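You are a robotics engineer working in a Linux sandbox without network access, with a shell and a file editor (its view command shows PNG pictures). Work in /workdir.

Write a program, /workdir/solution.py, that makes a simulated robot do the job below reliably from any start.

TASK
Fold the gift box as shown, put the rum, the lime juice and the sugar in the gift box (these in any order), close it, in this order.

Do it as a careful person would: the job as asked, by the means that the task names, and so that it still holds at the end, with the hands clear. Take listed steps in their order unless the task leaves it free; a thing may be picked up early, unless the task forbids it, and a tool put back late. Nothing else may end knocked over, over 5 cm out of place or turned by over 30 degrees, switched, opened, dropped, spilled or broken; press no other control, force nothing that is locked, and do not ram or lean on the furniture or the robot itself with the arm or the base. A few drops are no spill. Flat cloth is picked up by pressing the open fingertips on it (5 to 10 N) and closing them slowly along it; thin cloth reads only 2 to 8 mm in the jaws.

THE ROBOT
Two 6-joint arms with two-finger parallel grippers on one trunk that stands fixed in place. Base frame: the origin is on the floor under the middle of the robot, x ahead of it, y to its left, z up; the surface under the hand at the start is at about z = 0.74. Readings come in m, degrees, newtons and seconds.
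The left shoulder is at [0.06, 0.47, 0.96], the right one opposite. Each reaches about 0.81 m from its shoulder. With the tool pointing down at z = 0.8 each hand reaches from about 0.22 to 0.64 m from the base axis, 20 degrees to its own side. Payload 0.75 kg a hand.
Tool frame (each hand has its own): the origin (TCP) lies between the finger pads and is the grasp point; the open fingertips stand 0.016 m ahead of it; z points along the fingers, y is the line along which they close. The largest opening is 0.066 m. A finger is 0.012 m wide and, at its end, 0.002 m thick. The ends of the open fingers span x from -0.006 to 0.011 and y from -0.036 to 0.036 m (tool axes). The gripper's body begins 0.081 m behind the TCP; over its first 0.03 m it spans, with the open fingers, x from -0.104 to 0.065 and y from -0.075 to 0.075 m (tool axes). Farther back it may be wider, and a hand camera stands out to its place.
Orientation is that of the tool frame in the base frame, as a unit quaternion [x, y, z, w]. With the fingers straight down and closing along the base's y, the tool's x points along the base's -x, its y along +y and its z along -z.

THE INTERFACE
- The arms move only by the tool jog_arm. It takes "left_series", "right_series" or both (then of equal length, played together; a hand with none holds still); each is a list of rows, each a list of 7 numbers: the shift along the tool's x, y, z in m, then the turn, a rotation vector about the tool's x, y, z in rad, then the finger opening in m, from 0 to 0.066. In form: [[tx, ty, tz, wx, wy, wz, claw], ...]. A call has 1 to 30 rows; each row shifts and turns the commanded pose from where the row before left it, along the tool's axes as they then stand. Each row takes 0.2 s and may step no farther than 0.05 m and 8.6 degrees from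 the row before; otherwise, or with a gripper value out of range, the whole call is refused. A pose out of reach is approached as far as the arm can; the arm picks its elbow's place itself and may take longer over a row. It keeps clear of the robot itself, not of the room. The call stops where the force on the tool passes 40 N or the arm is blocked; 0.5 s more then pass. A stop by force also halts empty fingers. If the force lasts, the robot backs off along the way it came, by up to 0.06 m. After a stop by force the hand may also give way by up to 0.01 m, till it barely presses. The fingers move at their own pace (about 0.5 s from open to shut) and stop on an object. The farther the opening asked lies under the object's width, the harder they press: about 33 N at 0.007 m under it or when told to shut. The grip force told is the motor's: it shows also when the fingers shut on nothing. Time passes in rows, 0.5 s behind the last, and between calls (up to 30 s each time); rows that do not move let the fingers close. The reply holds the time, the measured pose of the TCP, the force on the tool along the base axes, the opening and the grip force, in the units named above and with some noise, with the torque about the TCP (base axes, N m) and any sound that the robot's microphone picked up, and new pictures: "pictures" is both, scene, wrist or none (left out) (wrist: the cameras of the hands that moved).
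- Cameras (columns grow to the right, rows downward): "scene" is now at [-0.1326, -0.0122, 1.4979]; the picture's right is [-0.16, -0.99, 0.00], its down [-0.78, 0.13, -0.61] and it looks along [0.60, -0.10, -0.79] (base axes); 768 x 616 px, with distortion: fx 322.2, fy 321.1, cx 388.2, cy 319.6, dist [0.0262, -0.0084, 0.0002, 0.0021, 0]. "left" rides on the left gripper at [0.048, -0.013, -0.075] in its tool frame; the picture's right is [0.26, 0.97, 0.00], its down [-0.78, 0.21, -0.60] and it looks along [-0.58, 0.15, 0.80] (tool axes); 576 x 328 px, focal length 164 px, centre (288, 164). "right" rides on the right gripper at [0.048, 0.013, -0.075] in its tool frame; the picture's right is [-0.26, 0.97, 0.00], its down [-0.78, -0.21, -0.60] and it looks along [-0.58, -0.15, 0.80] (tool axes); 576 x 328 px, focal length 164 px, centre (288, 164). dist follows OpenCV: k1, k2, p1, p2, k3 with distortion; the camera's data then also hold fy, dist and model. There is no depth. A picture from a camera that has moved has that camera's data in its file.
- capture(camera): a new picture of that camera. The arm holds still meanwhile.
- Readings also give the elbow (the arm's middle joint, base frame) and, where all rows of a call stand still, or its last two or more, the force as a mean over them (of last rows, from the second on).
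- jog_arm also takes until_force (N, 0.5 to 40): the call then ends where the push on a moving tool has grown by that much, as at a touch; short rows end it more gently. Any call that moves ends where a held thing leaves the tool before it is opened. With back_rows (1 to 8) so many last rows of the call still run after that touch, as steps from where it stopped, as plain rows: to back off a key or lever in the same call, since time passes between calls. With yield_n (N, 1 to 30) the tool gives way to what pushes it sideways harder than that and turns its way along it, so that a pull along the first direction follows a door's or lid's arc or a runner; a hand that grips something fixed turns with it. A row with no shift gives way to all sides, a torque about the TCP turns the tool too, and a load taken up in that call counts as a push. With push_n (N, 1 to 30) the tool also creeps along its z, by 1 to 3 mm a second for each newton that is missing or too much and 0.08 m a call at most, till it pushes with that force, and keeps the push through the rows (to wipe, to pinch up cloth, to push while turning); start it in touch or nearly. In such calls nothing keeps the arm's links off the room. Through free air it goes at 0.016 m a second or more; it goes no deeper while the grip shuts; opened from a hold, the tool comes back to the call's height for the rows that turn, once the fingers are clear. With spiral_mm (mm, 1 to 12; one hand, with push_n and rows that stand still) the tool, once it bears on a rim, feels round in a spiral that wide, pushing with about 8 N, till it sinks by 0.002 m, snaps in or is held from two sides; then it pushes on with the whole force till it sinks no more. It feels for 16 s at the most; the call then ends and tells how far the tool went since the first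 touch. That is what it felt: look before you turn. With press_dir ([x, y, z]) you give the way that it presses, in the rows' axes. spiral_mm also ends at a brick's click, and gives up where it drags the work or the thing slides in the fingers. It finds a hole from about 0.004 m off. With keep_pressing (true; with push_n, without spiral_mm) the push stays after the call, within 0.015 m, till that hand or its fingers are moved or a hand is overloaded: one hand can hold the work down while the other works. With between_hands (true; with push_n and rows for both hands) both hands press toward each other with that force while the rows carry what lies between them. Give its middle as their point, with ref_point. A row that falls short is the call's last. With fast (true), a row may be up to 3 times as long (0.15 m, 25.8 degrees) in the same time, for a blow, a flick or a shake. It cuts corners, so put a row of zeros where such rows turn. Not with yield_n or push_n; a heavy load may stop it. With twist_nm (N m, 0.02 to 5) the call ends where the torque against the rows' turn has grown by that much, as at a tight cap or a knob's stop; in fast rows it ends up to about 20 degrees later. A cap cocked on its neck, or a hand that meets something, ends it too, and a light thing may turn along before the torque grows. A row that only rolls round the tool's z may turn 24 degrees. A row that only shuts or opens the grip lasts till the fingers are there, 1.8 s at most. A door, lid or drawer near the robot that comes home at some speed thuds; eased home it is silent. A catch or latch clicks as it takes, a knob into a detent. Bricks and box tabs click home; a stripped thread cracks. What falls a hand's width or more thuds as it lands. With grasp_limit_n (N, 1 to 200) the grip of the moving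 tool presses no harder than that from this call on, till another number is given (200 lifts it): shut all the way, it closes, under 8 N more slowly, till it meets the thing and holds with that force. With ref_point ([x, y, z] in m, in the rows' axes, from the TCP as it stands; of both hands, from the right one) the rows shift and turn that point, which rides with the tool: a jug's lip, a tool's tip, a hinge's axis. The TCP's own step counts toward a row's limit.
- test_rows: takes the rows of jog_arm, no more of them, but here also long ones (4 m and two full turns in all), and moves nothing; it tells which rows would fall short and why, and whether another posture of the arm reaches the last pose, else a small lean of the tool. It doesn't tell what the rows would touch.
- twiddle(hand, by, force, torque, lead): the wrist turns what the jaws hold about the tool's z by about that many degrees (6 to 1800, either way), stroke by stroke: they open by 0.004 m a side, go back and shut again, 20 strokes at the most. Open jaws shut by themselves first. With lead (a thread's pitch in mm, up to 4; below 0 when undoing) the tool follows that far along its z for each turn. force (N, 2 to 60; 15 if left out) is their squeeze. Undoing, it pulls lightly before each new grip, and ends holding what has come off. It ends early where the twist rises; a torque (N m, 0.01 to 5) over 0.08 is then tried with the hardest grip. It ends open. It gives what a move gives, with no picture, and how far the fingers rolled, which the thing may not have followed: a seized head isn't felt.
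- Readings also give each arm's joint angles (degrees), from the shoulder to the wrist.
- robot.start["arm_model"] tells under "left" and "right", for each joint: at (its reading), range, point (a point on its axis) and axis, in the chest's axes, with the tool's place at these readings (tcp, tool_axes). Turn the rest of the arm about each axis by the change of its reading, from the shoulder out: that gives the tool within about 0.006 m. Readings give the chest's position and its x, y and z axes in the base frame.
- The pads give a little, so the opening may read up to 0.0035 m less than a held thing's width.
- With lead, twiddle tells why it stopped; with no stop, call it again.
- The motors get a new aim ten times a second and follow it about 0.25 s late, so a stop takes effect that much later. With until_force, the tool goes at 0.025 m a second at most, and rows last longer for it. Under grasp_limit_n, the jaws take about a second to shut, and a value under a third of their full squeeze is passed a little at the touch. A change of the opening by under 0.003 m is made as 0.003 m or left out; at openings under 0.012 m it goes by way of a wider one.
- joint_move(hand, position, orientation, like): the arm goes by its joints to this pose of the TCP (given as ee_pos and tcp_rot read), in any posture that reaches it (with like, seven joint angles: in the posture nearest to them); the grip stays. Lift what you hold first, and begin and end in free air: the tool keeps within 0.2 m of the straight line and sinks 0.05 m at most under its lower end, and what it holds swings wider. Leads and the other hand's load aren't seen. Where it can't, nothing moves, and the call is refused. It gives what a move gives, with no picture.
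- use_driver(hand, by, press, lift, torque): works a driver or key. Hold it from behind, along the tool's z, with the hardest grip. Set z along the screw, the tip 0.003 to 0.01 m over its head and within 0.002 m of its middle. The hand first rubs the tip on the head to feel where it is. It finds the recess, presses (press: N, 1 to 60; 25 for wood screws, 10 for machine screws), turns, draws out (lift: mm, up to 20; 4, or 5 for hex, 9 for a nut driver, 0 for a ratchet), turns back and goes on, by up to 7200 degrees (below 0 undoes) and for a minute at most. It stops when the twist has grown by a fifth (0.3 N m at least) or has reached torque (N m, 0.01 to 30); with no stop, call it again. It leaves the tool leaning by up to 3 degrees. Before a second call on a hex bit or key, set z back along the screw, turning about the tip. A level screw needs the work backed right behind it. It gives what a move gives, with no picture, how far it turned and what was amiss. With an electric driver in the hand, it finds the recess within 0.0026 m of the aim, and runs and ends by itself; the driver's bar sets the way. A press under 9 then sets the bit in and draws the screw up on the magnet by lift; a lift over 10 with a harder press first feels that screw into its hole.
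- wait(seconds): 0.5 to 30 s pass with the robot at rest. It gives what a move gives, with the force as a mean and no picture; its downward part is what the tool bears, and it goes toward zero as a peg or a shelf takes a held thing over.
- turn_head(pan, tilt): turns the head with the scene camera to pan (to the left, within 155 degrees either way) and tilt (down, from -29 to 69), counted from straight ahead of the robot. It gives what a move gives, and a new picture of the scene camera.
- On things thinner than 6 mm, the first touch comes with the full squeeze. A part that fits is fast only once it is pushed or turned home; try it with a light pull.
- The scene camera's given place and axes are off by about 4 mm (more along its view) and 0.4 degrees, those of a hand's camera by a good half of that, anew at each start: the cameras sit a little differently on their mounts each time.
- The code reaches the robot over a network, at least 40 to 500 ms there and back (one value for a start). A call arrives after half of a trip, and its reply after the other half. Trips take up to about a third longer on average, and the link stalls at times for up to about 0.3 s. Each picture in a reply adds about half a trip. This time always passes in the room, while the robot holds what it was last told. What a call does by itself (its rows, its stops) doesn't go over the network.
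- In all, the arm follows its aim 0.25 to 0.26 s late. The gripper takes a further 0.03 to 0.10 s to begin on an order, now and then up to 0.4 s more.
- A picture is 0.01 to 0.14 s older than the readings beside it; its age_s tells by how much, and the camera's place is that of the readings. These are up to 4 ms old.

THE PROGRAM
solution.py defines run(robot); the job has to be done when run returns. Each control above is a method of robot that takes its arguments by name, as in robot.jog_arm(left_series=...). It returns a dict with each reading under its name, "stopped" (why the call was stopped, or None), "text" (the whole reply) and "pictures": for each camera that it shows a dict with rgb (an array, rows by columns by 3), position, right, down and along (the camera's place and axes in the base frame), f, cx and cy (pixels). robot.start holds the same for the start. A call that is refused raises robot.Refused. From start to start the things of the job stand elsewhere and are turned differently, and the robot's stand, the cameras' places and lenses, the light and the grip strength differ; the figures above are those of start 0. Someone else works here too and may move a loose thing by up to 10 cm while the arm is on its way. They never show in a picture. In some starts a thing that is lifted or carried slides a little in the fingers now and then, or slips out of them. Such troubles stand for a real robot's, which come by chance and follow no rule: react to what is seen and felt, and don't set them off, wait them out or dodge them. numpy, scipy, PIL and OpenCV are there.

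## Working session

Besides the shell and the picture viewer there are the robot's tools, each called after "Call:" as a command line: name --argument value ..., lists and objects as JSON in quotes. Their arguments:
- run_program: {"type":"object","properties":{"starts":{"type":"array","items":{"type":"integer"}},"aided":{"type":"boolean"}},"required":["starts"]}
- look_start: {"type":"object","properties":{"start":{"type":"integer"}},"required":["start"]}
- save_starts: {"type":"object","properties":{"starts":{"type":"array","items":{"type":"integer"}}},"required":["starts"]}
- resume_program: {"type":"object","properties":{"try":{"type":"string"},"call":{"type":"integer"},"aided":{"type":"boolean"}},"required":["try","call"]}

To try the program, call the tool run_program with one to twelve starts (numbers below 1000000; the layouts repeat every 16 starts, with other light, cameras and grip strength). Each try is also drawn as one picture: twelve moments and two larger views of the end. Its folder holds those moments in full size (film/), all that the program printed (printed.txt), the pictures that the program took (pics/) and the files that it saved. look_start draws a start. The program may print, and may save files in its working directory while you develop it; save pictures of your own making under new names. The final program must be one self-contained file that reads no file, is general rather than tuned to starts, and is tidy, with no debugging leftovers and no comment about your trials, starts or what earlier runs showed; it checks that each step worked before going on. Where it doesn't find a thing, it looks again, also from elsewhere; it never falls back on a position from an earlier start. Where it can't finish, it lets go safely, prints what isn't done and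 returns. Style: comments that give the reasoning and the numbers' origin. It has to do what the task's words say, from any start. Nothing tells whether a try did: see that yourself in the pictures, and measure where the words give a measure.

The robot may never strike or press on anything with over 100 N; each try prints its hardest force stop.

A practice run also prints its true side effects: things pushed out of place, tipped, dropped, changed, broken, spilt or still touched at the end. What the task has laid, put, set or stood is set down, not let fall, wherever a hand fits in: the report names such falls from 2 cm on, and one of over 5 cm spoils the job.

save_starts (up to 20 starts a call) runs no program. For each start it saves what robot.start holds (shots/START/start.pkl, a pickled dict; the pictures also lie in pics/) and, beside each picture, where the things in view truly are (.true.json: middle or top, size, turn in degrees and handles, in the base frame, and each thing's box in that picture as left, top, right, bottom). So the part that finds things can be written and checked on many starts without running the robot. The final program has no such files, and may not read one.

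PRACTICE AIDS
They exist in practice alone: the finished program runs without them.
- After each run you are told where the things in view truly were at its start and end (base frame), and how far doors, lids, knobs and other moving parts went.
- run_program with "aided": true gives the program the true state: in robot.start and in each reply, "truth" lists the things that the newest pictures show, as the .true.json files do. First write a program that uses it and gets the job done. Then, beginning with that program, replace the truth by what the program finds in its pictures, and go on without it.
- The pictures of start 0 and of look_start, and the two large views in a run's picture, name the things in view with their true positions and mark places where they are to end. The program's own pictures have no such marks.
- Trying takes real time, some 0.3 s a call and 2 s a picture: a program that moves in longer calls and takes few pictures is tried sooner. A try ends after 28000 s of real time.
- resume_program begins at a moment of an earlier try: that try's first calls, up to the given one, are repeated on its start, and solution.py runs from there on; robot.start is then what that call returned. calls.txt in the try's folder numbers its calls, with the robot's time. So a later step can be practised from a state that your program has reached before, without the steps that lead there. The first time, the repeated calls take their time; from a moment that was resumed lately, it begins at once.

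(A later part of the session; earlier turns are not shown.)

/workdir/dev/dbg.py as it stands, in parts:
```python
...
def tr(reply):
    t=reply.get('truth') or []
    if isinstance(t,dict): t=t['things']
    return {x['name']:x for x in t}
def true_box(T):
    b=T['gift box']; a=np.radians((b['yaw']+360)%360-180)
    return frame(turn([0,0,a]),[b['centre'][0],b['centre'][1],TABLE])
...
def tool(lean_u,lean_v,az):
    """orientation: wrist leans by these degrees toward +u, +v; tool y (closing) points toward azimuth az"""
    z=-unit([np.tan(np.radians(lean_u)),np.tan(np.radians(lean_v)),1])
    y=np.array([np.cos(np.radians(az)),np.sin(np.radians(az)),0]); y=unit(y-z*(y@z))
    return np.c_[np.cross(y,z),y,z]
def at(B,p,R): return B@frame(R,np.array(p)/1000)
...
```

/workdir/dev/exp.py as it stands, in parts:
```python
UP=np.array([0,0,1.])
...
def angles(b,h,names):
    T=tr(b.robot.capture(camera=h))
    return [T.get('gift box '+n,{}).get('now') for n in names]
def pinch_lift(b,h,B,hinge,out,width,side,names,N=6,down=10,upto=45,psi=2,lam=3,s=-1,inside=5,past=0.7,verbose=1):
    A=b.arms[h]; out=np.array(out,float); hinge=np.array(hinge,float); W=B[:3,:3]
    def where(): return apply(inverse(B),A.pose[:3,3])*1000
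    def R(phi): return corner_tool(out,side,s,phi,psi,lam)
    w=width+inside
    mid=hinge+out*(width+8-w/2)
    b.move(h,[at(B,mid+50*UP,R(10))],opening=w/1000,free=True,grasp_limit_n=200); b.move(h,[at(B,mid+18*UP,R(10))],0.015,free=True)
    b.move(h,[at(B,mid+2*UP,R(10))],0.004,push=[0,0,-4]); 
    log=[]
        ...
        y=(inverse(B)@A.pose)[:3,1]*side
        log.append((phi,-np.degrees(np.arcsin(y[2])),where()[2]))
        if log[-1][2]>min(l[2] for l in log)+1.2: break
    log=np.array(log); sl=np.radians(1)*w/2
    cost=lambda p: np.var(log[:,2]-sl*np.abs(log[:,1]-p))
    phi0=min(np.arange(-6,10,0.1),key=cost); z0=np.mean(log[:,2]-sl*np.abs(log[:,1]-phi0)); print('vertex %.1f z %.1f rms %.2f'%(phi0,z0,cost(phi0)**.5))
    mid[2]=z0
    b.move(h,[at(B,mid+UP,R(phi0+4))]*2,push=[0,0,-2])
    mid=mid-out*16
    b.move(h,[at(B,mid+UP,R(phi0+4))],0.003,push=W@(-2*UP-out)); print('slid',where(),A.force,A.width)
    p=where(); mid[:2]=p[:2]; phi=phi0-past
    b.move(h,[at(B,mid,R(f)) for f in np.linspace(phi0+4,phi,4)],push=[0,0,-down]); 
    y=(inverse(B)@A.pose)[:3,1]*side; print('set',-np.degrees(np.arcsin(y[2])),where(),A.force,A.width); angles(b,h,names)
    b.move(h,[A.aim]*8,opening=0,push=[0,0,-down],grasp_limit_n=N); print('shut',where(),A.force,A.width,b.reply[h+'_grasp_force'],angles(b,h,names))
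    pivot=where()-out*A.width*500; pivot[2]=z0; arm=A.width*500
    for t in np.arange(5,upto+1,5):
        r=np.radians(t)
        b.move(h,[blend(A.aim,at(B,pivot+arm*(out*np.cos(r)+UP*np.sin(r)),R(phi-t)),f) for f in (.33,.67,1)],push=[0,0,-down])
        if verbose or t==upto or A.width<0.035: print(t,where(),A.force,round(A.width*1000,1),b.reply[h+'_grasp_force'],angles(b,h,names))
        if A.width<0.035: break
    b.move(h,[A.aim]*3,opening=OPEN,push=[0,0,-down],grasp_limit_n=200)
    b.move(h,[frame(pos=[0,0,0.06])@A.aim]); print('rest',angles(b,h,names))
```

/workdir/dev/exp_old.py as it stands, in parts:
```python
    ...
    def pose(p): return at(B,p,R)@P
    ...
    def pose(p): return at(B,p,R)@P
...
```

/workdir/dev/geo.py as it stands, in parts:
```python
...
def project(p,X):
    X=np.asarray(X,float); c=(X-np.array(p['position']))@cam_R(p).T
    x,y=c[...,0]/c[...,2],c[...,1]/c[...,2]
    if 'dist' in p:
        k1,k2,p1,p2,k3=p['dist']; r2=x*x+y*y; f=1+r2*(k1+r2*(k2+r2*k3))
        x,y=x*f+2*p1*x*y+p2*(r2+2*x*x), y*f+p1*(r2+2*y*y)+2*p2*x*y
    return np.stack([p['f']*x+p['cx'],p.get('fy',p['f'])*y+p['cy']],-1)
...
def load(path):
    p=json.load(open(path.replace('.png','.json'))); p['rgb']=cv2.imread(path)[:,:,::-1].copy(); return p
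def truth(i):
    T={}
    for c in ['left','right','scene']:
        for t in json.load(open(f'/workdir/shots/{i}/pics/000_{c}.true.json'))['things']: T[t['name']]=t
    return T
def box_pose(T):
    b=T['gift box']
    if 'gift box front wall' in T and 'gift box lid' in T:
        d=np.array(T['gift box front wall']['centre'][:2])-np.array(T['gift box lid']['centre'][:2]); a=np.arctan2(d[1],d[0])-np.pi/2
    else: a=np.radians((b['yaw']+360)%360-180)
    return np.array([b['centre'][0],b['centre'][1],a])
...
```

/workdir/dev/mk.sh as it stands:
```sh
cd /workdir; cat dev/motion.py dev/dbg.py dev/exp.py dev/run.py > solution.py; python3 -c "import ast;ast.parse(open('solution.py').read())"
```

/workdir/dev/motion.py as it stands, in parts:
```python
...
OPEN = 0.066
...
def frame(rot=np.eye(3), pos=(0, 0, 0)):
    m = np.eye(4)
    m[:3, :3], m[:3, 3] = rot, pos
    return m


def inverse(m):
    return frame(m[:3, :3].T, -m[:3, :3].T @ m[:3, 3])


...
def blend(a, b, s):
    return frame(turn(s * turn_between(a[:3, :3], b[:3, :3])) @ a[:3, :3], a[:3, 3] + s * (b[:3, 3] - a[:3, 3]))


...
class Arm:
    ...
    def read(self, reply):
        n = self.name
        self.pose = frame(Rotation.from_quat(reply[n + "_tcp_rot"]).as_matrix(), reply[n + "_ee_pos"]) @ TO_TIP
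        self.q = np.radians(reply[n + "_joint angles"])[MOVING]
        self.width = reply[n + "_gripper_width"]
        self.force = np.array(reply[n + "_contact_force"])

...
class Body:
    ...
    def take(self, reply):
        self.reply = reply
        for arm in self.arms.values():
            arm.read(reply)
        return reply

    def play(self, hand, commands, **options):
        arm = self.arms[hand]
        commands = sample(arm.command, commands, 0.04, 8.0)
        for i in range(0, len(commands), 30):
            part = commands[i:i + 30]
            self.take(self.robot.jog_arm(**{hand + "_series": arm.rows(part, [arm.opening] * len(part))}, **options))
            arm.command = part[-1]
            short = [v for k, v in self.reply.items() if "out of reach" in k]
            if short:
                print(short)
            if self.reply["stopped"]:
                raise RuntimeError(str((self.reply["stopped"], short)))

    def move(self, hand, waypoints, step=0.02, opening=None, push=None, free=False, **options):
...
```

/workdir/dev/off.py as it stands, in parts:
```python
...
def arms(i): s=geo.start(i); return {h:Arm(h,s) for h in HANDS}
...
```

Call:
run_program --starts '[7]' --aided true

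```text
start 7: the program crashed; ended at 35 s after 20 calls; force stops 0; side effects: none; picture: runs/033_start7/film.png
truly, at the start (base frame, m): gift box middle [0.445, 0.128, 0.741], turned 160.0 degrees; rum middle [0.425, 0.418, 0.751], turned 18.0 degrees; gift box inside top [0.445, 0.126, 0.743], turned 160.0 degrees; lime juice middle [0.71, -0.382, 0.75], turned 52.0 degrees; sugar middle [0.423, -0.338, 0.751], turned 54.0 degrees; gift box right side middle [0.334, 0.168, 0.741], turned to 0.0 degrees (shut 90.0, open 0.0); gift box right front ear middle [0.376, 0.283, 0.741], turned to -0.0 degrees (shut 90.0, open 0.0); gift box front wall middle [0.487, 0.244, 0.741], turned to -0.0 degrees (shut 90.0, open 0.0); gift box lid flap middle [0.324, -0.206, 0.741], turned to 0.0 degrees (shut 90.0, open 0.0); gift box lid middle [0.363, -0.099, 0.741], turned to 0.0 degrees (shut 90.0, open 0.0); gift box right back ear middle [0.293, 0.053, 0.741], turned to 0.0 degrees (shut 90.0, open 0.0); gift box wall top middle [0.497, 0.272, 0.741], turned to -0.0 degrees (shut 90.0, open 0.0); gift box right lid wing middle [0.26, -0.066, 0.741], turned to 0.0 degrees (shut 90.0, open 0.0); gift box back wall middle [0.403, 0.012, 0.741], turned to -0.0 degrees (shut 90.0, open 0.0); gift box inner wall middle [0.507, 0.299, 0.741], turned to -0.0 degrees (shut 90.0, open 0.0); gift box left lid wing middle [0.463, -0.139, 0.741], turned to 0.0 degrees (shut 90.0, open 0.0)
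truly, at the end (base frame, m): gift box middle [0.444, 0.127, 0.741], turned 160.0 degrees; rum middle [0.425, 0.418, 0.751], turned 18.0 degrees; gift box inside top [0.443, 0.125, 0.743], turned 160.0 degrees; lime juice middle [0.71, -0.382, 0.75], turned 52.0 degrees; sugar middle [0.423, -0.338, 0.751], turned 54.0 degrees; gift box right side middle [0.333, 0.167, 0.742], turned to 0.7 degrees (shut 90.0, open 0.0); gift box right front ear middle [0.374, 0.282, 0.742], turned to 0.0 degrees (shut 90.0, open 0.0); gift box right back ear middle [0.291, 0.051, 0.742], turned to 0.0 degrees (shut 90.0, open 0.0); gift box front wall middle [0.485, 0.243, 0.742], turned to 0.0 degrees (shut 90.0, open 0.0); gift box back wall middle [0.402, 0.011, 0.742], turned to 0.0 degrees (shut 90.0, open 0.0); gift box wall top middle [0.495, 0.271, 0.742], turned to -0.0 degrees (shut 90.0, open 0.0); gift box inner wall middle [0.505, 0.299, 0.742], turned to -0.0 degrees (shut 90.0, open 0.0); gift box left side middle [0.555, 0.087, 0.741], turned to -0.0 degrees (shut 90.0, open 0.0); gift box right lid wing middle [0.26, -0.067, 0.742], turned to 0.0 degrees (shut 90.0, open 0.0); gift box left front ear middle [0.596, 0.203, 0.742], turned to 0.0 degrees (shut 90.0, open 0.0); gift box left back ear middle [0.514, -0.028, 0.742], turned to 0.1 degrees (shut 90.0, open 0.0)
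truly, parts that move: gift box right side turns from 90 (shut) to 0 (open) degrees: 0 at the start, 0 to 5.4 on the way, 0.7 at the end; gift box right front ear turns from 90 (shut) to 0 (open) degrees: -0 at the start, -0 to -0 on the way, 0 at the end; gift box front wall turns from 90 (shut) to 0 (open) degrees: -0 at the start, -0 to -0 on the way, 0 at the end; gift box lid flap turns from 90 (shut) to 0 (open) degrees: 0 at the start, 0 to 0 on the way, -0 at the end; gift box lid turns from 90 (shut) to 0 (open) degrees: 0 at the start, 0 to 0 on the way, -0 at the end; gift box right back ear turns from 90 (shut) to 0 (open) degrees: 0 at the start, 0 to 0 on the way, 0 at the end; gift box wall top turns from 90 (shut) to 0 (open) degrees: -0 at the start, -0 to -0 on the way, -0 at the end; gift box right lid wing turns from 90 (shut) to 0 (open) degrees: 0 at the start, 0 to 0 on the way, 0 at the end
vertex 3.6 z 0.5 rms 0.26
slid [-116.5   -0.6    1.7] [-22.1  15.9  19.3] 0.0614
set 3.059779774261601 [-117.5    0.3    0.6] [-9.   9.1 20.6] 0.0574
shut [-114.8    0.4    0.9] [-5.2  4.7 20.1] 0.0515 4.7 [0.4]
5 [-114.4    1.5    2.7] [-7.9  6.9 18.4] 51.5 4.5 [5.4]
Traceback (most recent call last):
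  File "solution.py", line 280, in run
    pinch_lift(b,'left',B,[-91.5,0,0],[-1,0,0],53,-1,['right side'])
    ~~~~~~~~~~^^^^^^^^^^^^^^^^^^^^^^^^^^^^^^^^^^^^^^^^^^^^^^^^^^^^^^
  File "solution.py", line 273, in pinch_lift
    b.move(h,[blend(A.aim,at(B,pivot+arm*(out*np.cos(r)+UP*np.sin(r)),R(phi-t)),f) for f in (.33,.67,1)],push=[0,0,-down])
    ~~~~~~^^^^^^^^^^^^^^^^^^^^^^^^^^^^^^^^^^^^^^^^^^^^^^^^^^^^^^^^^^^^^^^^^^^^^^^^^^^^^^^^^^^^^^^^^^^^^^^^^^^^^^^^^^^^^^^^
  File "solution.py", line 185, in move
    self.play(hand, commands, **options)
    ~~~~~~~~~^^^^^^^^^^^^^^^^^^^^^^^^^^^
  File "solution.py", line 174, in play
    raise RuntimeError(str((self.reply["stopped"], short)))
RuntimeError: ('stopped in row 3 (left hand): the held thing left the tool; the commanded pose is now the measured one', [])
```

```bash
cd /workdir && python3 - <<'EOF'
s=open('dev/exp.py').read()
a=s.index("    for t in np.arange(5,upto+1,5):")
s=s[:a]+'''    try:
      for t in steps or np.arange(5,upto+1,5):
        r=np.radians(abs(t))
        if t<0: b.take(b.robot.wait(seconds=15))
        else: b.move(h,[blend(A.aim,at(B,pivot+arm*(out*np.cos(r)+UP*np.sin(r)),R(phi-t)),f) for f in (.5,1)],push=[0,0,-down])
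        y=(inverse(B)@A.pose)[:3,1]*side
        if verbose or t==upto or A.width<0.035: print(t,'%.1f'%(phi0+np.degrees(np.arcsin(y[2]))),where(),round(A.width*1000,1),b.reply[h+'_grasp_force'],*angles(b,h,names))
        if A.width<0.035: break
    except RuntimeError as e: print('lost at',t)
    b.move(h,[A.aim]*3,opening=OPEN,push=[0,0,-down/2],grasp_limit_n=200)
    b.move(h,[frame(pos=[0,0,0.06])@A.aim]); print('rest',angles(b,h,names))
'''
s=s.replace("verbose=1):","verbose=1,steps=None):")
s=s.replace("mid=mid-out*16","mid=mid-out*11")
open('dev/exp.py','w').write(s)
m=open('dev/motion.py').read()
m=m.replace('''            if self.reply["stopped"]:
                raise RuntimeError(str((self.reply["stopped"], short)))''','''            if self.reply["stopped"]:
                arm.command, arm.aim = arm.pose.copy(), arm.pose.copy()
                raise RuntimeError(str((self.reply["stopped"], short)))''')
open('dev/motion.py','w').write(m)
EOF
cat > dev/run.py <<'EOF'
def run(robot):
    b=Body(robot); B=true_box(tr(robot.start)); L=b.arms['left']
    pinch_lift(b,'left',B,[-91.5,0,0],[-1,0,0],53,-1,['right side'],steps=[1,2,3,4,5,-5,6,-6,7,8,9,10,12,15])
    B=true_box(tr(robot.capture(camera='scene')))
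    pinch_lift(b,'left',B,[-91.5,0,0],[-1,0,0],53,-1,['right side'],N=12,down=13,psi=0,lam=0,past=0.3,steps=[2,4,5,6,7,8,9,10,12,15,20,30])
EOF
sh dev/mk.sh
```

```text
(no output)
```

Call:
run_program --starts '[7]' --aided true

```text
start 7: the program ran to its end; ended at 88 s after 66 calls; force stops 0; side effects: none; picture: runs/034_start7/film.png
truly, at the start (base frame, m): gift box middle [0.445, 0.128, 0.741], turned 160.0 degrees; rum middle [0.425, 0.418, 0.751], turned 18.0 degrees; gift box inside top [0.445, 0.126, 0.743], turned 160.0 degrees; lime juice middle [0.71, -0.382, 0.75], turned 52.0 degrees; sugar middle [0.423, -0.338, 0.751], turned 54.0 degrees; gift box right side middle [0.334, 0.168, 0.741], turned to 0.0 degrees (shut 90.0, open 0.0); gift box right front ear middle [0.376, 0.283, 0.741], turned to -0.0 degrees (shut 90.0, open 0.0); gift box front wall middle [0.487, 0.244, 0.741], turned to -0.0 degrees (shut 90.0, open 0.0); gift box lid flap middle [0.324, -0.206, 0.741], turned to 0.0 degrees (shut 90.0, open 0.0); gift box lid middle [0.363, -0.099, 0.741], turned to 0.0 degrees (shut 90.0, open 0.0); gift box right back ear middle [0.293, 0.053, 0.741], turned to 0.0 degrees (shut 90.0, open 0.0); gift box wall top middle [0.497, 0.272, 0.741], turned to -0.0 degrees (shut 90.0, open 0.0); gift box right lid wing middle [0.26, -0.066, 0.741], turned to 0.0 degrees (shut 90.0, open 0.0); gift box back wall middle [0.403, 0.012, 0.741], turned to -0.0 degrees (shut 90.0, open 0.0); gift box inner wall middle [0.507, 0.299, 0.741], turned to -0.0 degrees (shut 90.0, open 0.0); gift box left lid wing middle [0.463, -0.139, 0.741], turned to 0.0 degrees (shut 90.0, open 0.0)
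truly, at the end (base frame, m): gift box middle [0.458, 0.112, 0.741], turned 159.0 degrees; rum middle [0.425, 0.419, 0.751], turned 16.0 degrees; gift box inside top [0.457, 0.11, 0.743], turned 159.0 degrees; lime juice middle [0.71, -0.382, 0.75], turned 52.0 degrees; sugar middle [0.423, -0.338, 0.751], turned 54.0 degrees; gift box right side middle [0.347, 0.154, 0.742], turned to 0.2 degrees (shut 90.0, open 0.0); gift box right front ear middle [0.391, 0.268, 0.742], turned to 0.2 degrees (shut 90.0, open 0.0); gift box right back ear middle [0.304, 0.039, 0.742], turned to 0.4 degrees (shut 90.0, open 0.0); gift box front wall middle [0.502, 0.227, 0.742], turned to 0.0 degrees (shut 90.0, open 0.0); gift box back wall middle [0.414, -0.004, 0.742], turned to 0.0 degrees (shut 90.0, open 0.0); gift box wall top middle [0.512, 0.255, 0.742], turned to 0.0 degrees (shut 90.0, open 0.0); gift box inner wall middle [0.523, 0.282, 0.742], turned to 0.0 degrees (shut 90.0, open 0.0); gift box left side middle [0.568, 0.07, 0.742], turned to 0.0 degrees (shut 90.0, open 0.0); gift box right lid wing middle [0.27, -0.079, 0.742], turned to 0.1 degrees (shut 90.0, open 0.0); gift box lid middle [0.372, -0.114, 0.742], turned to -0.0 degrees (shut 90.0, open 0.0); gift box lid flap middle [0.331, -0.22, 0.742], turned to 0.0 degrees (shut 90.0, open 0.0)
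truly, parts that move: gift box right side turns from 90 (shut) to 0 (open) degrees: 0 at the start, 0 to 10.2 on the way, 0.2 at the end; gift box right front ear turns from 90 (shut) to 0 (open) degrees: -0 at the start, -0 to 0.2 on the way, 0.2 at the end; gift box front wall turns from 90 (shut) to 0 (open) degrees: -0 at the start, -0 to 0.1 on the way, 0 at the end; gift box lid flap turns from 90 (shut) to 0 (open) degrees: 0 at the start, 0 to 0 on the way, 0 at the end; gift box lid turns from 90 (shut) to 0 (open) degrees: 0 at the start, -0.1 to 0 on the way, -0 at the end; gift box right back ear turns from 90 (shut) to 0 (open) degrees: 0 at the start, 0 to 0.4 on the way, 0.4 at the end; gift box wall top turns from 90 (shut) to 0 (open) degrees: -0 at the start, -0 to -0 on the way, 0 at the end; gift box right lid wing turns from 90 (shut) to 0 (open) degrees: 0 at the start, 0 to 0.1 on the way, 0.1 at the end
vertex 3.7 z 0.5 rms 0.25
slid [-116.6   -0.2    2.2] [-13.4  12.4  10.6] 0.0595
set 2.7348551415565066 [-117.4    0.5    1. ] [-7.1  7.1 18.1] 0.0578
shut [-114.8    0.9    1. ] [-1.3  1.5 18.1] 0.0514 4.7 [0.0]
1 1.8 [-114.8    1.2    1.5] 51.4 4.1 0.8
2 2.7 [-112.3    1.5    1.7] 43.4 2.5 0.3
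3 3.4 [-111.1    2.1    1.7] 25.9 2.5 0.3
rest [0.4]
vertex 3.7 z 0.5 rms 0.20
slid [-119.7    1.     1.6] [-19.   17.6  20.7] 0.0606
set 3.595279339348199 [-118.4    1.6    0.5] [-6.9  7.4 22.2] 0.0579
shut [-116.2    1.9    0.9] [-2.6  3.5 22.6] 0.0502 11.6 [0.1]
2 2.5 [-115.8    2.1    1.6] 50.2 10.7 2.4
4 4.3 [-115.9    2.5    2.2] 50.2 11.1 4.3
5 5.3 [-115.8    2.7    2.6] 50.2 11.1 5.3
6 6.3 [-115.7    3.     2.8] 50.2 11.0 6.3
7 7.2 [-115.6    3.1    3.1] 50.2 11.1 7.1
8 8.3 [-115.6    3.1    3.6] 50.2 10.9 8.2
9 9.2 [-115.6    3.1    4. ] 49.9 10.2 9.2
10 10.3 [-115.1    3.5    4.3] 49.9 10.6 10.2
12 12.1 [-114.1    3.7    4.4] 45.1 0.0 0.0
15 15.5 [-113.2    4.6   -0.1] 0.0 4.5 0.0
rest [0.2]
```

```bash
cd /workdir && cat > dev/run.py <<'EOF'
def run(robot):
    b=Body(robot); B=true_box(tr(robot.start)); L=b.arms['left']
    for kw in (dict(N=18,down=17,psi=0,lam=0,past=0.3),dict(N=8,down=12,psi=0,lam=0,past=0.3),dict(N=12,down=13,psi=4,lam=4,past=0.0,inside=11)):
        B=true_box(tr(robot.capture(camera='scene'))); print(kw)
        try: pinch_lift(b,'left',B,[-91.5,0,0],[-1,0,0],53,-1,['right side'],steps=[4,6,8,9,10,11,12,13,15,20,25,30],**kw)
        except RuntimeError as e:
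            print(e); b.move('left',[frame(pos=[0,0,0.06])@L.aim])
EOF
sh dev/mk.sh
```

```text
(no output)
```

Call:
run_program --starts '[7]' --aided true

```text
start 7: the program ran to its end; ended at 103 s after 77 calls; force stops 1, the hardest at 52 N; side effects: none; picture: runs/035_start7/film.png
truly, at the start (base frame, m): gift box middle [0.445, 0.128, 0.741], turned 160.0 degrees; rum middle [0.425, 0.418, 0.751], turned 18.0 degrees; gift box inside top [0.445, 0.126, 0.743], turned 160.0 degrees; lime juice middle [0.71, -0.382, 0.75], turned 52.0 degrees; sugar middle [0.423, -0.338, 0.751], turned 54.0 degrees; gift box right side middle [0.334, 0.168, 0.741], turned to 0.0 degrees (shut 90.0, open 0.0); gift box right front ear middle [0.376, 0.283, 0.741], turned to -0.0 degrees (shut 90.0, open 0.0); gift box front wall middle [0.487, 0.244, 0.741], turned to -0.0 degrees (shut 90.0, open 0.0); gift box lid flap middle [0.324, -0.206, 0.741], turned to 0.0 degrees (shut 90.0, open 0.0); gift box lid middle [0.363, -0.099, 0.741], turned to 0.0 degrees (shut 90.0, open 0.0); gift box right back ear middle [0.293, 0.053, 0.741], turned to 0.0 degrees (shut 90.0, open 0.0); gift box wall top middle [0.497, 0.272, 0.741], turned to -0.0 degrees (shut 90.0, open 0.0); gift box right lid wing middle [0.26, -0.066, 0.741], turned to 0.0 degrees (shut 90.0, open 0.0); gift box back wall middle [0.403, 0.012, 0.741], turned to -0.0 degrees (shut 90.0, open 0.0); gift box inner wall middle [0.507, 0.299, 0.741], turned to -0.0 degrees (shut 90.0, open 0.0); gift box left lid wing middle [0.463, -0.139, 0.741], turned to 0.0 degrees (shut 90.0, open 0.0)
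truly, at the end (base frame, m): gift box middle [0.458, 0.113, 0.741], turned 160.0 degrees; rum middle [0.424, 0.42, 0.751], turned 16.0 degrees; gift box inside top [0.457, 0.112, 0.743], turned 160.0 degrees; lime juice middle [0.71, -0.382, 0.75], turned 52.0 degrees; sugar middle [0.423, -0.338, 0.751], turned 54.0 degrees; gift box right side middle [0.347, 0.154, 0.742], turned to 0.5 degrees (shut 90.0, open 0.0); gift box right front ear middle [0.39, 0.269, 0.742], turned to 0.5 degrees (shut 90.0, open 0.0); gift box right back ear middle [0.304, 0.039, 0.742], turned to 0.6 degrees (shut 90.0, open 0.0); gift box front wall middle [0.501, 0.229, 0.742], turned to 0.2 degrees (shut 90.0, open 0.0); gift box back wall middle [0.415, -0.002, 0.741], turned to 0.0 degrees (shut 90.0, open 0.0); gift box wall top middle [0.511, 0.257, 0.742], turned to 0.0 degrees (shut 90.0, open 0.0); gift box inner wall middle [0.521, 0.284, 0.742], turned to 0.0 degrees (shut 90.0, open 0.0); gift box left side middle [0.568, 0.072, 0.742], turned to 0.1 degrees (shut 90.0, open 0.0); gift box right lid wing middle [0.271, -0.079, 0.742], turned to 0.1 degrees (shut 90.0, open 0.0); gift box lid middle [0.374, -0.113, 0.741], turned to -0.0 degrees (shut 90.0, open 0.0); gift box lid flap middle [0.334, -0.219, 0.742], turned to 0.0 degrees (shut 90.0, open 0.0)
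truly, parts that move: gift box right side turns from 90 (shut) to 0 (open) degrees: 0 at the start, 0 to 14.1 on the way, 0.5 at the end; gift box right front ear turns from 90 (shut) to 0 (open) degrees: -0 at the start, -0 to 0.5 on the way, 0.5 at the end; gift box front wall turns from 90 (shut) to 0 (open) degrees: -0 at the start, -0 to 0.2 on the way, 0.2 at the end; gift box lid flap turns from 90 (shut) to 0 (open) degrees: 0 at the start, 0 to 0 on the way, 0 at the end; gift box lid turns from 90 (shut) to 0 (open) degrees: 0 at the start, 0 to 0 on the way, -0 at the end; gift box right back ear turns from 90 (shut) to 0 (open) degrees: 0 at the start, 0 to 0.6 on the way, 0.6 at the end; gift box wall top turns from 90 (shut) to 0 (open) degrees: -0 at the start, -0 to -0 on the way, 0 at the end; gift box right lid wing turns from 90 (shut) to 0 (open) degrees: 0 at the start, 0 to 0.1 on the way, 0.1 at the end
{'N': 18, 'down': 17, 'psi': 0, 'lam': 0, 'past': 0.3}
vertex 4.0 z 0.6 rms 0.16
slid [-118.1   -0.2    2.2] [-18.3  14.4  19.2] 0.0606
('stopped in row 4 (left hand): the force on the tool passed its limit at 52 N (the readings are from after the stop); the commanded pose is now the measured one', [])
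{'N': 8, 'down': 12, 'psi': 0, 'lam': 0, 'past': 0.3}
vertex 4.0 z 0.5 rms 0.22
slid [-121.1    1.5    1.9] [-18.9  16.   19.4] 0.0608
set 3.4364032275575505 [-122.8    2.2    0.6] [-8.3  6.3 20.4] 0.0576
shut [-118.     2.8    1.1] [-0.9  2.1 19.7] 0.0453 7.0 [0.1]
4 3.9 [-114.5    3.7    2.2] 35.0 2.7 0.0
6 5.9 [-114.5    4.7    1.8] 18.4 3.0 0.0
rest [0.0]
{'N': 12, 'down': 13, 'psi': 4, 'lam': 4, 'past': 0.0, 'inside': 11}
vertex 3.5 z 0.5 rms 0.21
slid [-113.3    0.2    2.3] [-13.6  13.1  12.2] 0.0659
set 3.506176842966385 [-113.2    1.     0.8] [-6.8  7.8 21.4] 0.0656
shut [-111.2    1.3    0.8] [-3.5  2.8 19.9] 0.0603 11.6 [0.4]
4 3.9 [-110.9    2.1    2.3] 60.2 10.8 4.9
6 6.2 [-110.8    2.3    3.2] 59.8 10.4 7.3
8 8.2 [-110.6    2.7    4.3] 59.7 11.8 9.8
9 9.3 [-110.5    2.9    4.7] 59.5 11.7 11.2
10 9.9 [-110.4    3.1    5.1] 59.5 12.0 11.9
11 11.2 [-110.2    3.2    5.6] 59.5 11.5 13.4
12 11.9 [-110.1    3.2    5.6] 59.4 11.4 14.1
13 13.1 [-107.6    4.2    4.2] 37.0 1.3 0.2
15 15.8 [-110.9    5.     0.3] 0.0 3.8 0.2
rest [0.5]
```

```bash
cd /workdir && python3 - <<'EOF'
import sys; sys.path.insert(0,'dev')
from geo import *
np.set_printoptions(precision=1,suppress=True)
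acc={}
for i in range(16):
    T=truth(i); x,y,a=box_pose(T); c,s=np.cos(a),np.sin(a)
    for n,t in T.items():
        if 'centre' in t and 'gift' in n:
            d=np.array(t['centre'][:2])-[x,y]; acc.setdefault(n,[]).append([1000*(c*d[0]+s*d[1]),1000*(-s*d[0]+c*d[1])])
for n,v in acc.items(): print(n,np.mean(v,0),len(v))
T=truth(9)
for n,t in T.items(): print({k:v for k,v in t.items() if k not in('box',)})
EOF
```

```text
gift box [0. 0.] 16
gift box front wall [ -0.1 123.3] 16
gift box wall top [ -0.1 153.1] 16
gift box inner wall [ -0.  182.4] 10
gift box left front ear [117.7 122.5] 7
gift box right front ear [-118.1  122.5] 15
gift box lid flap [  -0.2 -354.6] 15
gift box left side [118.    0.1] 10
gift box right side [-118.1    0.1] 16
gift box right lid wing [-108.2 -244.8] 12
gift box lid [  -0.1 -241.3] 15
gift box back wall [  -0.1 -123.3] 15
gift box left lid wing [ 107.9 -244.8] 10
gift box right back ear [-118.2 -122.4] 11
gift box left back ear [ 118.  -122.2] 8
{'name': 'gift box', 'centre': [0.406, 0.096, 0.741], 'size': [0.183, 0.193, 0.003], 'yaw': 180.0, 'tilt': 0, 'foot_top_z': [0.74, 0.743]}
{'name': 'rum', 'centre': [0.667, 0.404, 0.751], 'size': [0.052, 0.125, 0.022], 'yaw': 123.0, 'tilt': 0, 'foot_top_z': [0.74, 0.762]}
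{'name': 'gift box inside', 'top': [0.405, 0.094, 0.743], 'size': [0.156, 0.156], 'yaw': 180.0}
{'name': 'lime juice', 'centre': [0.609, -0.444, 0.75], 'size': [0.044, 0.105, 0.02], 'yaw': 69.0, 'tilt': 0, 'foot_top_z': [0.74, 0.76]}
{'name': 'sugar', 'centre': [0.325, -0.393, 0.751], 'size': [0.05, 0.07, 0.022], 'yaw': -136.0, 'tilt': 0, 'foot_top_z': [0.74, 0.762]}
{'name': 'gift box front wall', 'centre': [0.406, 0.219, 0.741], 'moves': 'turns', 'axis': [1.0, -0.01, 0.0], 'pivot': [0.406, 0.192, 0.741], 'now': -0.0, 'shut_open': [90.0, 0.0]}
{'name': 'gift box wall top', 'centre': [0.407, 0.249, 0.741], 'moves': 'turns', 'axis': [1.0, -0.01, 0.0], 'pivot': [0.407, 0.245, 0.741], 'now': -0.0, 'shut_open': [90.0, 0.0]}
{'name': 'gift box right front ear', 'centre': [0.288, 0.219, 0.741], 'handles': [[0.293, 0.242, 0.741]], 'moves': 'turns', 'axis': [1.0, -0.01, 0.0], 'pivot': [0.288, 0.19, 0.741], 'now': -0.0, 'shut_open': [90.0, 0.0]}
{'name': 'gift box inner wall', 'centre': [0.407, 0.278, 0.741], 'handles': [[0.407, 0.296, 0.741]], 'moves': 'turns', 'axis': [1.0, -0.01, 0.0], 'pivot': [0.407, 0.252, 0.741], 'now': -0.0, 'shut_open': [90.0, 0.0]}
{'name': 'gift box right side', 'centre': [0.287, 0.097, 0.741], 'moves': 'turns', 'axis': [0.01, 1.0, 0.0], 'pivot': [0.314, 0.097, 0.741], 'now': 0.0, 'shut_open': [90.0, 0.0]}
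{'name': 'gift box left front ear', 'centre': [0.524, 0.217, 0.741], 'handles': [[0.514, 0.24, 0.741]], 'moves': 'turns', 'axis': [1.0, -0.01, 0.0], 'pivot': [0.525, 0.188, 0.741], 'now': -0.0, 'shut_open': [90.0, 0.0]}
{'name': 'gift box right lid wing', 'centre': [0.296, -0.148, 0.741], 'handles': [[0.279, -0.16, 0.741]], 'moves': 'turns', 'axis': [0.01, 1.0, 0.0], 'pivot': [0.317, -0.145, 0.741], 'now': 0.0, 'shut_open': [90.0, 0.0]}
{'name': 'gift box left side', 'centre': [0.524, 0.095, 0.741], 'moves': 'turns', 'axis': [-0.01, -1.0, 0.0], 'pivot': [0.497, 0.095, 0.741], 'now': 0.0, 'shut_open': [90.0, 0.0]}
{'name': 'gift box lid', 'centre': [0.404, -0.145, 0.741], 'moves': 'turns', 'axis': [-1.0, 0.01, 0.0], 'pivot': [0.404, -0.054, 0.741], 'now': 0.0, 'shut_open': [90.0, 0.0]}
{'name': 'gift box right back ear', 'centre': [0.287, -0.026, 0.741], 'handles': [[0.291, -0.048, 0.741]], 'moves': 'turns', 'axis': [-1.0, 0.01, 0.0], 'pivot': [0.286, 0.004, 0.741], 'now': 0.0, 'shut_open': [90.0, 0.0]}
{'name': 'gift box back wall', 'centre': [0.405, -0.027, 0.741], 'moves': 'turns', 'axis': [-1.0, 0.01, 0.0], 'pivot': [0.405, -0.001, 0.741], 'now': -0.0, 'shut_open': [90.0, 0.0]}
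```

```bash
cd /workdir && python3 - <<'EOF'
import sys; sys.path.insert(0,'dev')
from geo import *
# rectified top views from the wrist cameras (uncorrected)
ims=[]
for i,h in ((9,'left'),(9,'right'),(5,'right'),(13,'left')):
    p=load(f'shots/{i}/pics/000_{h}.png'); x,y,a=box_pose(truth(i)); c,s=np.cos(a),np.sin(a)
    v,u=np.meshgrid(np.arange(240,-410,-0.75)/1000,np.arange(170,-170,-0.75)/1000)
    X=np.stack([x+c*u-s*v,y+s*u+c*v,0*u+0.743],-1); uv=project(p,X).astype(np.float32)
    ims.append(cv2.remap(p['rgb'],uv[...,0],uv[...,1],cv2.INTER_CUBIC))
cv2.imwrite('/tmp/a.png',np.vstack([np.hstack(ims[:2]),np.hstack(ims[2:])])[:,:,::-1])
EOF
```

```text
(no output)
```

View /tmp/a.png

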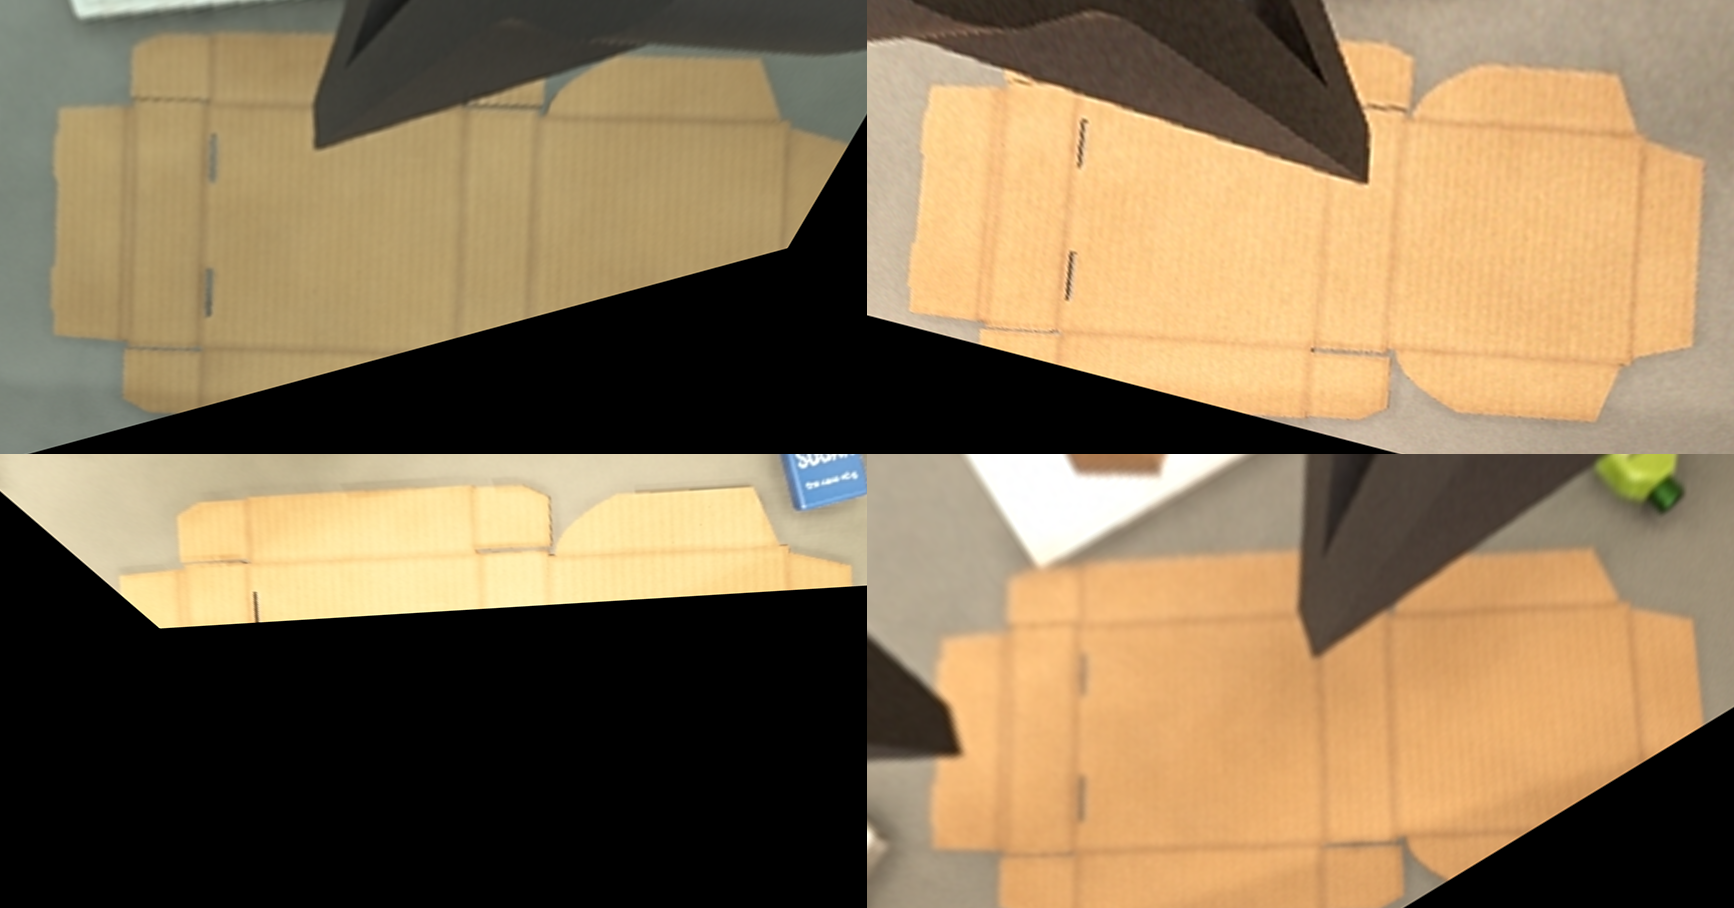

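```bash
cd /workdir && cat > dev/run.py <<'EOF'
import pickle
def run(robot):
    b=Body(robot); B=true_box(tr(robot.start)); L=b.arms['left']; Rr=b.arms['right']; log=[]
    def shot(h):
        r=robot.capture(camera=h); log.append(dict(h=h,pose=b.arms[h].pose.copy(),q=b.arms[h].q.copy(),pic=r['pictures'][h],B=B,w=b.arms[h].width,travel=b.arms[h].travel.copy()))
    I=np.eye(4)
    def go(h,x,y,z,lu,lv,az):
        b.move(h,[at(I,[x,y,740+z],tool(lu,lv,az))],free=True); shot(h)
    for a in [(350,150,140,0,0,90),(330,200,70,0,0,90),(330,200,70,0,0,0),(400,160,60,0,20,0),(440,200,60,0,0,30),(350,100,80,0,30,0),(350,0,60,0,35,0),(300,100,120,20,0,60),(400,120,90,-25,10,90),(400,250,120,0,0,150),(330,200,70,0,0,90)]: go('left',*a)
    b.move('left',[at(I,[330,350,960],tool(0,0,90))],free=True)
    for a in [(380,-250,160,0,0,90),(350,-250,80,0,0,90),(350,-250,80,0,0,180),(450,-300,70,0,0,180),(450,-200,60,0,-20,180),(350,-80,80,0,-30,180),(350,0,60,0,-35,180),(300,-150,120,20,0,120),(400,-150,90,-25,-10,90),(400,-150,120,0,0,20),(350,-250,80,0,0,90)]: go('right',*a)
    pickle.dump(log,open('survey.pkl','wb'))
EOF
sh dev/mk.sh
```

```text
(no output)
```

Call:
run_program --starts '[0,5]' --aided true

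```text
start 0: the program ran to its end; ended at 64 s after 45 calls; force stops 0; side effects: none; picture: runs/036_start0/film.png
truly, at the start (base frame, m): gift box middle [0.375, -0.069, 0.741], turned -167.0 degrees; rum middle [0.313, 0.324, 0.751], turned 140.0 degrees; gift box inside top [0.375, -0.071, 0.743], turned -167.0 degrees; lime juice middle [0.274, -0.44, 0.75], turned -178.0 degrees; sugar middle [0.512, -0.509, 0.751], turned -35.0 degrees; gift box front wall middle [0.347, 0.051, 0.741], turned to -0.0 degrees (shut 90.0, open 0.0); gift box wall top middle [0.34, 0.08, 0.741], turned to -0.0 degrees (shut 90.0, open 0.0); gift box inner wall middle [0.334, 0.108, 0.741], turned to -0.0 degrees (shut 90.0, open 0.0); gift box left front ear middle [0.462, 0.076, 0.741], turned to -0.0 degrees (shut 90.0, open 0.0); gift box right front ear middle [0.232, 0.023, 0.741], turned to -0.0 degrees (shut 90.0, open 0.0); gift box lid flap middle [0.454, -0.415, 0.741], turned to 0.0 degrees (shut 90.0, open 0.0); gift box left side middle [0.49, -0.043, 0.741], turned to 0.0 degrees (shut 90.0, open 0.0); gift box right side middle [0.259, -0.096, 0.741], turned to 0.0 degrees (shut 90.0, open 0.0); gift box right lid wing middle [0.324, -0.332, 0.741], turned to 0.0 degrees (shut 90.0, open 0.0); gift box lid middle [0.429, -0.305, 0.741], turned to 0.0 degrees (shut 90.0, open 0.0); gift box back wall middle [0.402, -0.19, 0.741], turned to -0.0 degrees (shut 90.0, open 0.0)
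truly, at the end (base frame, m): gift box middle [0.375, -0.069, 0.741], turned -167.0 degrees; rum middle [0.313, 0.324, 0.751], turned 140.0 degrees; gift box inside top [0.375, -0.071, 0.743], turned -167.0 degrees; lime juice middle [0.274, -0.44, 0.75], turned -178.0 degrees; sugar middle [0.512, -0.509, 0.751], turned -35.0 degrees; gift box right back ear middle [0.287, -0.215, 0.741], turned to 0.0 degrees (shut 90.0, open 0.0); gift box back wall middle [0.402, -0.19, 0.741], turned to -0.0 degrees (shut 90.0, open 0.0); gift box right lid wing middle [0.324, -0.332, 0.741], turned to 0.0 degrees (shut 90.0, open 0.0); gift box lid middle [0.429, -0.305, 0.741], turned to 0.0 degrees (shut 90.0, open 0.0); gift box right side middle [0.259, -0.096, 0.741], turned to 0.0 degrees (shut 90.0, open 0.0); gift box left back ear middle [0.517, -0.162, 0.741], turned to 0.0 degrees (shut 90.0, open 0.0); gift box left lid wing middle [0.535, -0.284, 0.741], turned to 0.0 degrees (shut 90.0, open 0.0); gift box lid flap middle [0.454, -0.415, 0.741], turned to 0.0 degrees (shut 90.0, open 0.0); gift box left side middle [0.49, -0.043, 0.741], turned to 0.0 degrees (shut 90.0, open 0.0); gift box right front ear middle [0.232, 0.023, 0.741], turned to -0.0 degrees (shut 90.0, open 0.0); gift box front wall middle [0.347, 0.051, 0.741], turned to -0.0 degrees (shut 90.0, open 0.0)
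truly, parts that move: gift box front wall turns from 90 (shut) to 0 (open) degrees: -0 at the start, -0 to -0 on the way, -0 at the end; gift box wall top turns from 90 (shut) to 0 (open) degrees: -0 at the start, -0 to -0 on the way, -0 at the end; gift box inner wall turns from 90 (shut) to 0 (open) degrees: -0 at the start, -0 to -0 on the way, -0 at the end; gift box left front ear turns from 90 (shut) to 0 (open) degrees: -0 at the start, -0 to -0 on the way, -0 at the end; gift box right front ear turns from 90 (shut) to 0 (open) degrees: -0 at the start, -0 to -0 on the way, -0 at the end; gift box lid flap turns from 90 (shut) to 0 (open) degrees: 0 at the start, 0 to 0 on the way, 0 at the end; gift box left side turns from 90 (shut) to 0 (open) degrees: 0 at the start, 0 to 0 on the way, 0 at the end; gift box right side turns from 90 (shut) to 0 (open) degrees: 0 at the start, 0 to 0 on the way, 0 at the end

start 5: the program ran to its end; ended at 60 s after 45 calls; force stops 0; side effects: none; picture: runs/036_start5/film.png
truly, at the start (base frame, m): gift box middle [0.308, 0.027, 0.741], turned 162.0 degrees; rum middle [0.582, 0.317, 0.751], turned -109.0 degrees; gift box inside top [0.308, 0.026, 0.743], turned 162.0 degrees; lime juice middle [0.564, -0.332, 0.75], turned -9.0 degrees; sugar middle [0.34, -0.358, 0.751], turned -97.0 degrees; gift box front wall middle [0.347, 0.144, 0.741], turned to -0.0 degrees (shut 90.0, open 0.0); gift box left lid wing middle [0.333, -0.239, 0.741], turned to 0.0 degrees (shut 90.0, open 0.0); gift box wall top middle [0.357, 0.172, 0.741], turned to -0.0 degrees (shut 90.0, open 0.0); gift box inner wall middle [0.366, 0.2, 0.741], turned to -0.0 degrees (shut 90.0, open 0.0); gift box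 right front ear middle [0.235, 0.181, 0.741], turned to -0.0 degrees (shut 90.0, open 0.0); gift box left front ear middle [0.459, 0.106, 0.741], turned to -0.0 degrees (shut 90.0, open 0.0); gift box left back ear middle [0.382, -0.126, 0.741], turned to 0.0 degrees (shut 90.0, open 0.0); gift box lid middle [0.232, -0.202, 0.741], turned to 0.0 degrees (shut 90.0, open 0.0); gift box right side middle [0.196, 0.064, 0.741], turned to 0.0 degrees (shut 90.0, open 0.0); gift box left side middle [0.42, -0.01, 0.741], turned to 0.0 degrees (shut 90.0, open 0.0); gift box lid flap middle [0.196, -0.309, 0.741], turned to 0.0 degrees (shut 90.0, open 0.0)
truly, at the end (base frame, m): gift box middle [0.308, 0.027, 0.741], turned 162.0 degrees; rum middle [0.582, 0.317, 0.751], turned -109.0 degrees; gift box inside top [0.308, 0.026, 0.743], turned 162.0 degrees; lime juice middle [0.564, -0.332, 0.75], turned -9.0 degrees; sugar middle [0.34, -0.358, 0.751], turned -97.0 degrees; gift box left lid wing middle [0.333, -0.239, 0.741], turned to 0.0 degrees (shut 90.0, open 0.0); gift box left back ear middle [0.382, -0.126, 0.741], turned to 0.0 degrees (shut 90.0, open 0.0); gift box lid middle [0.232, -0.202, 0.741], turned to 0.0 degrees (shut 90.0, open 0.0); gift box lid flap middle [0.196, -0.309, 0.741], turned to 0.0 degrees (shut 90.0, open 0.0); gift box back wall middle [0.269, -0.09, 0.741], turned to -0.0 degrees (shut 90.0, open 0.0); gift box left side middle [0.42, -0.01, 0.741], turned to 0.0 degrees (shut 90.0, open 0.0); gift box inner wall middle [0.366, 0.2, 0.741], turned to -0.0 degrees (shut 90.0, open 0.0); gift box wall top middle [0.357, 0.172, 0.741], turned to -0.0 degrees (shut 90.0, open 0.0); gift box right front ear middle [0.235, 0.181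, 0.741], turned to -0.0 degrees (shut 90.0, open 0.0); gift box front wall middle [0.347, 0.144, 0.741], turned to -0.0 degrees (shut 90.0, open 0.0); gift box right side middle [0.196, 0.064, 0.741], turned to 0.0 degrees (shut 90.0, open 0.0)
truly, parts that move: gift box front wall turns from 90 (shut) to 0 (open) degrees: -0 at the start, -0 to -0 on the way, -0 at the end; gift box left lid wing turns from 90 (shut) to 0 (open) degrees: 0 at the start, 0 to 0 on the way, 0 at the end; gift box wall top turns from 90 (shut) to 0 (open) degrees: -0 at the start, -0 to -0 on the way, -0 at the end; gift box inner wall turns from 90 (shut) to 0 (open) degrees: -0 at the start, -0 to -0 on the way, -0 at the end; gift box right front ear turns from 90 (shut) to 0 (open) degrees: -0 at the start, -0 to -0 on the way, -0 at the end; gift box left front ear turns from 90 (shut) to 0 (open) degrees: -0 at the start, -0 to -0 on the way, -0 at the end; gift box left back ear turns from 90 (shut) to 0 (open) degrees: 0 at the start, 0 to 0 on the way, 0 at the end; gift box lid turns from 90 (shut) to 0 (open) degrees: 0 at the start, 0 to 0 on the way, 0 at the end
```

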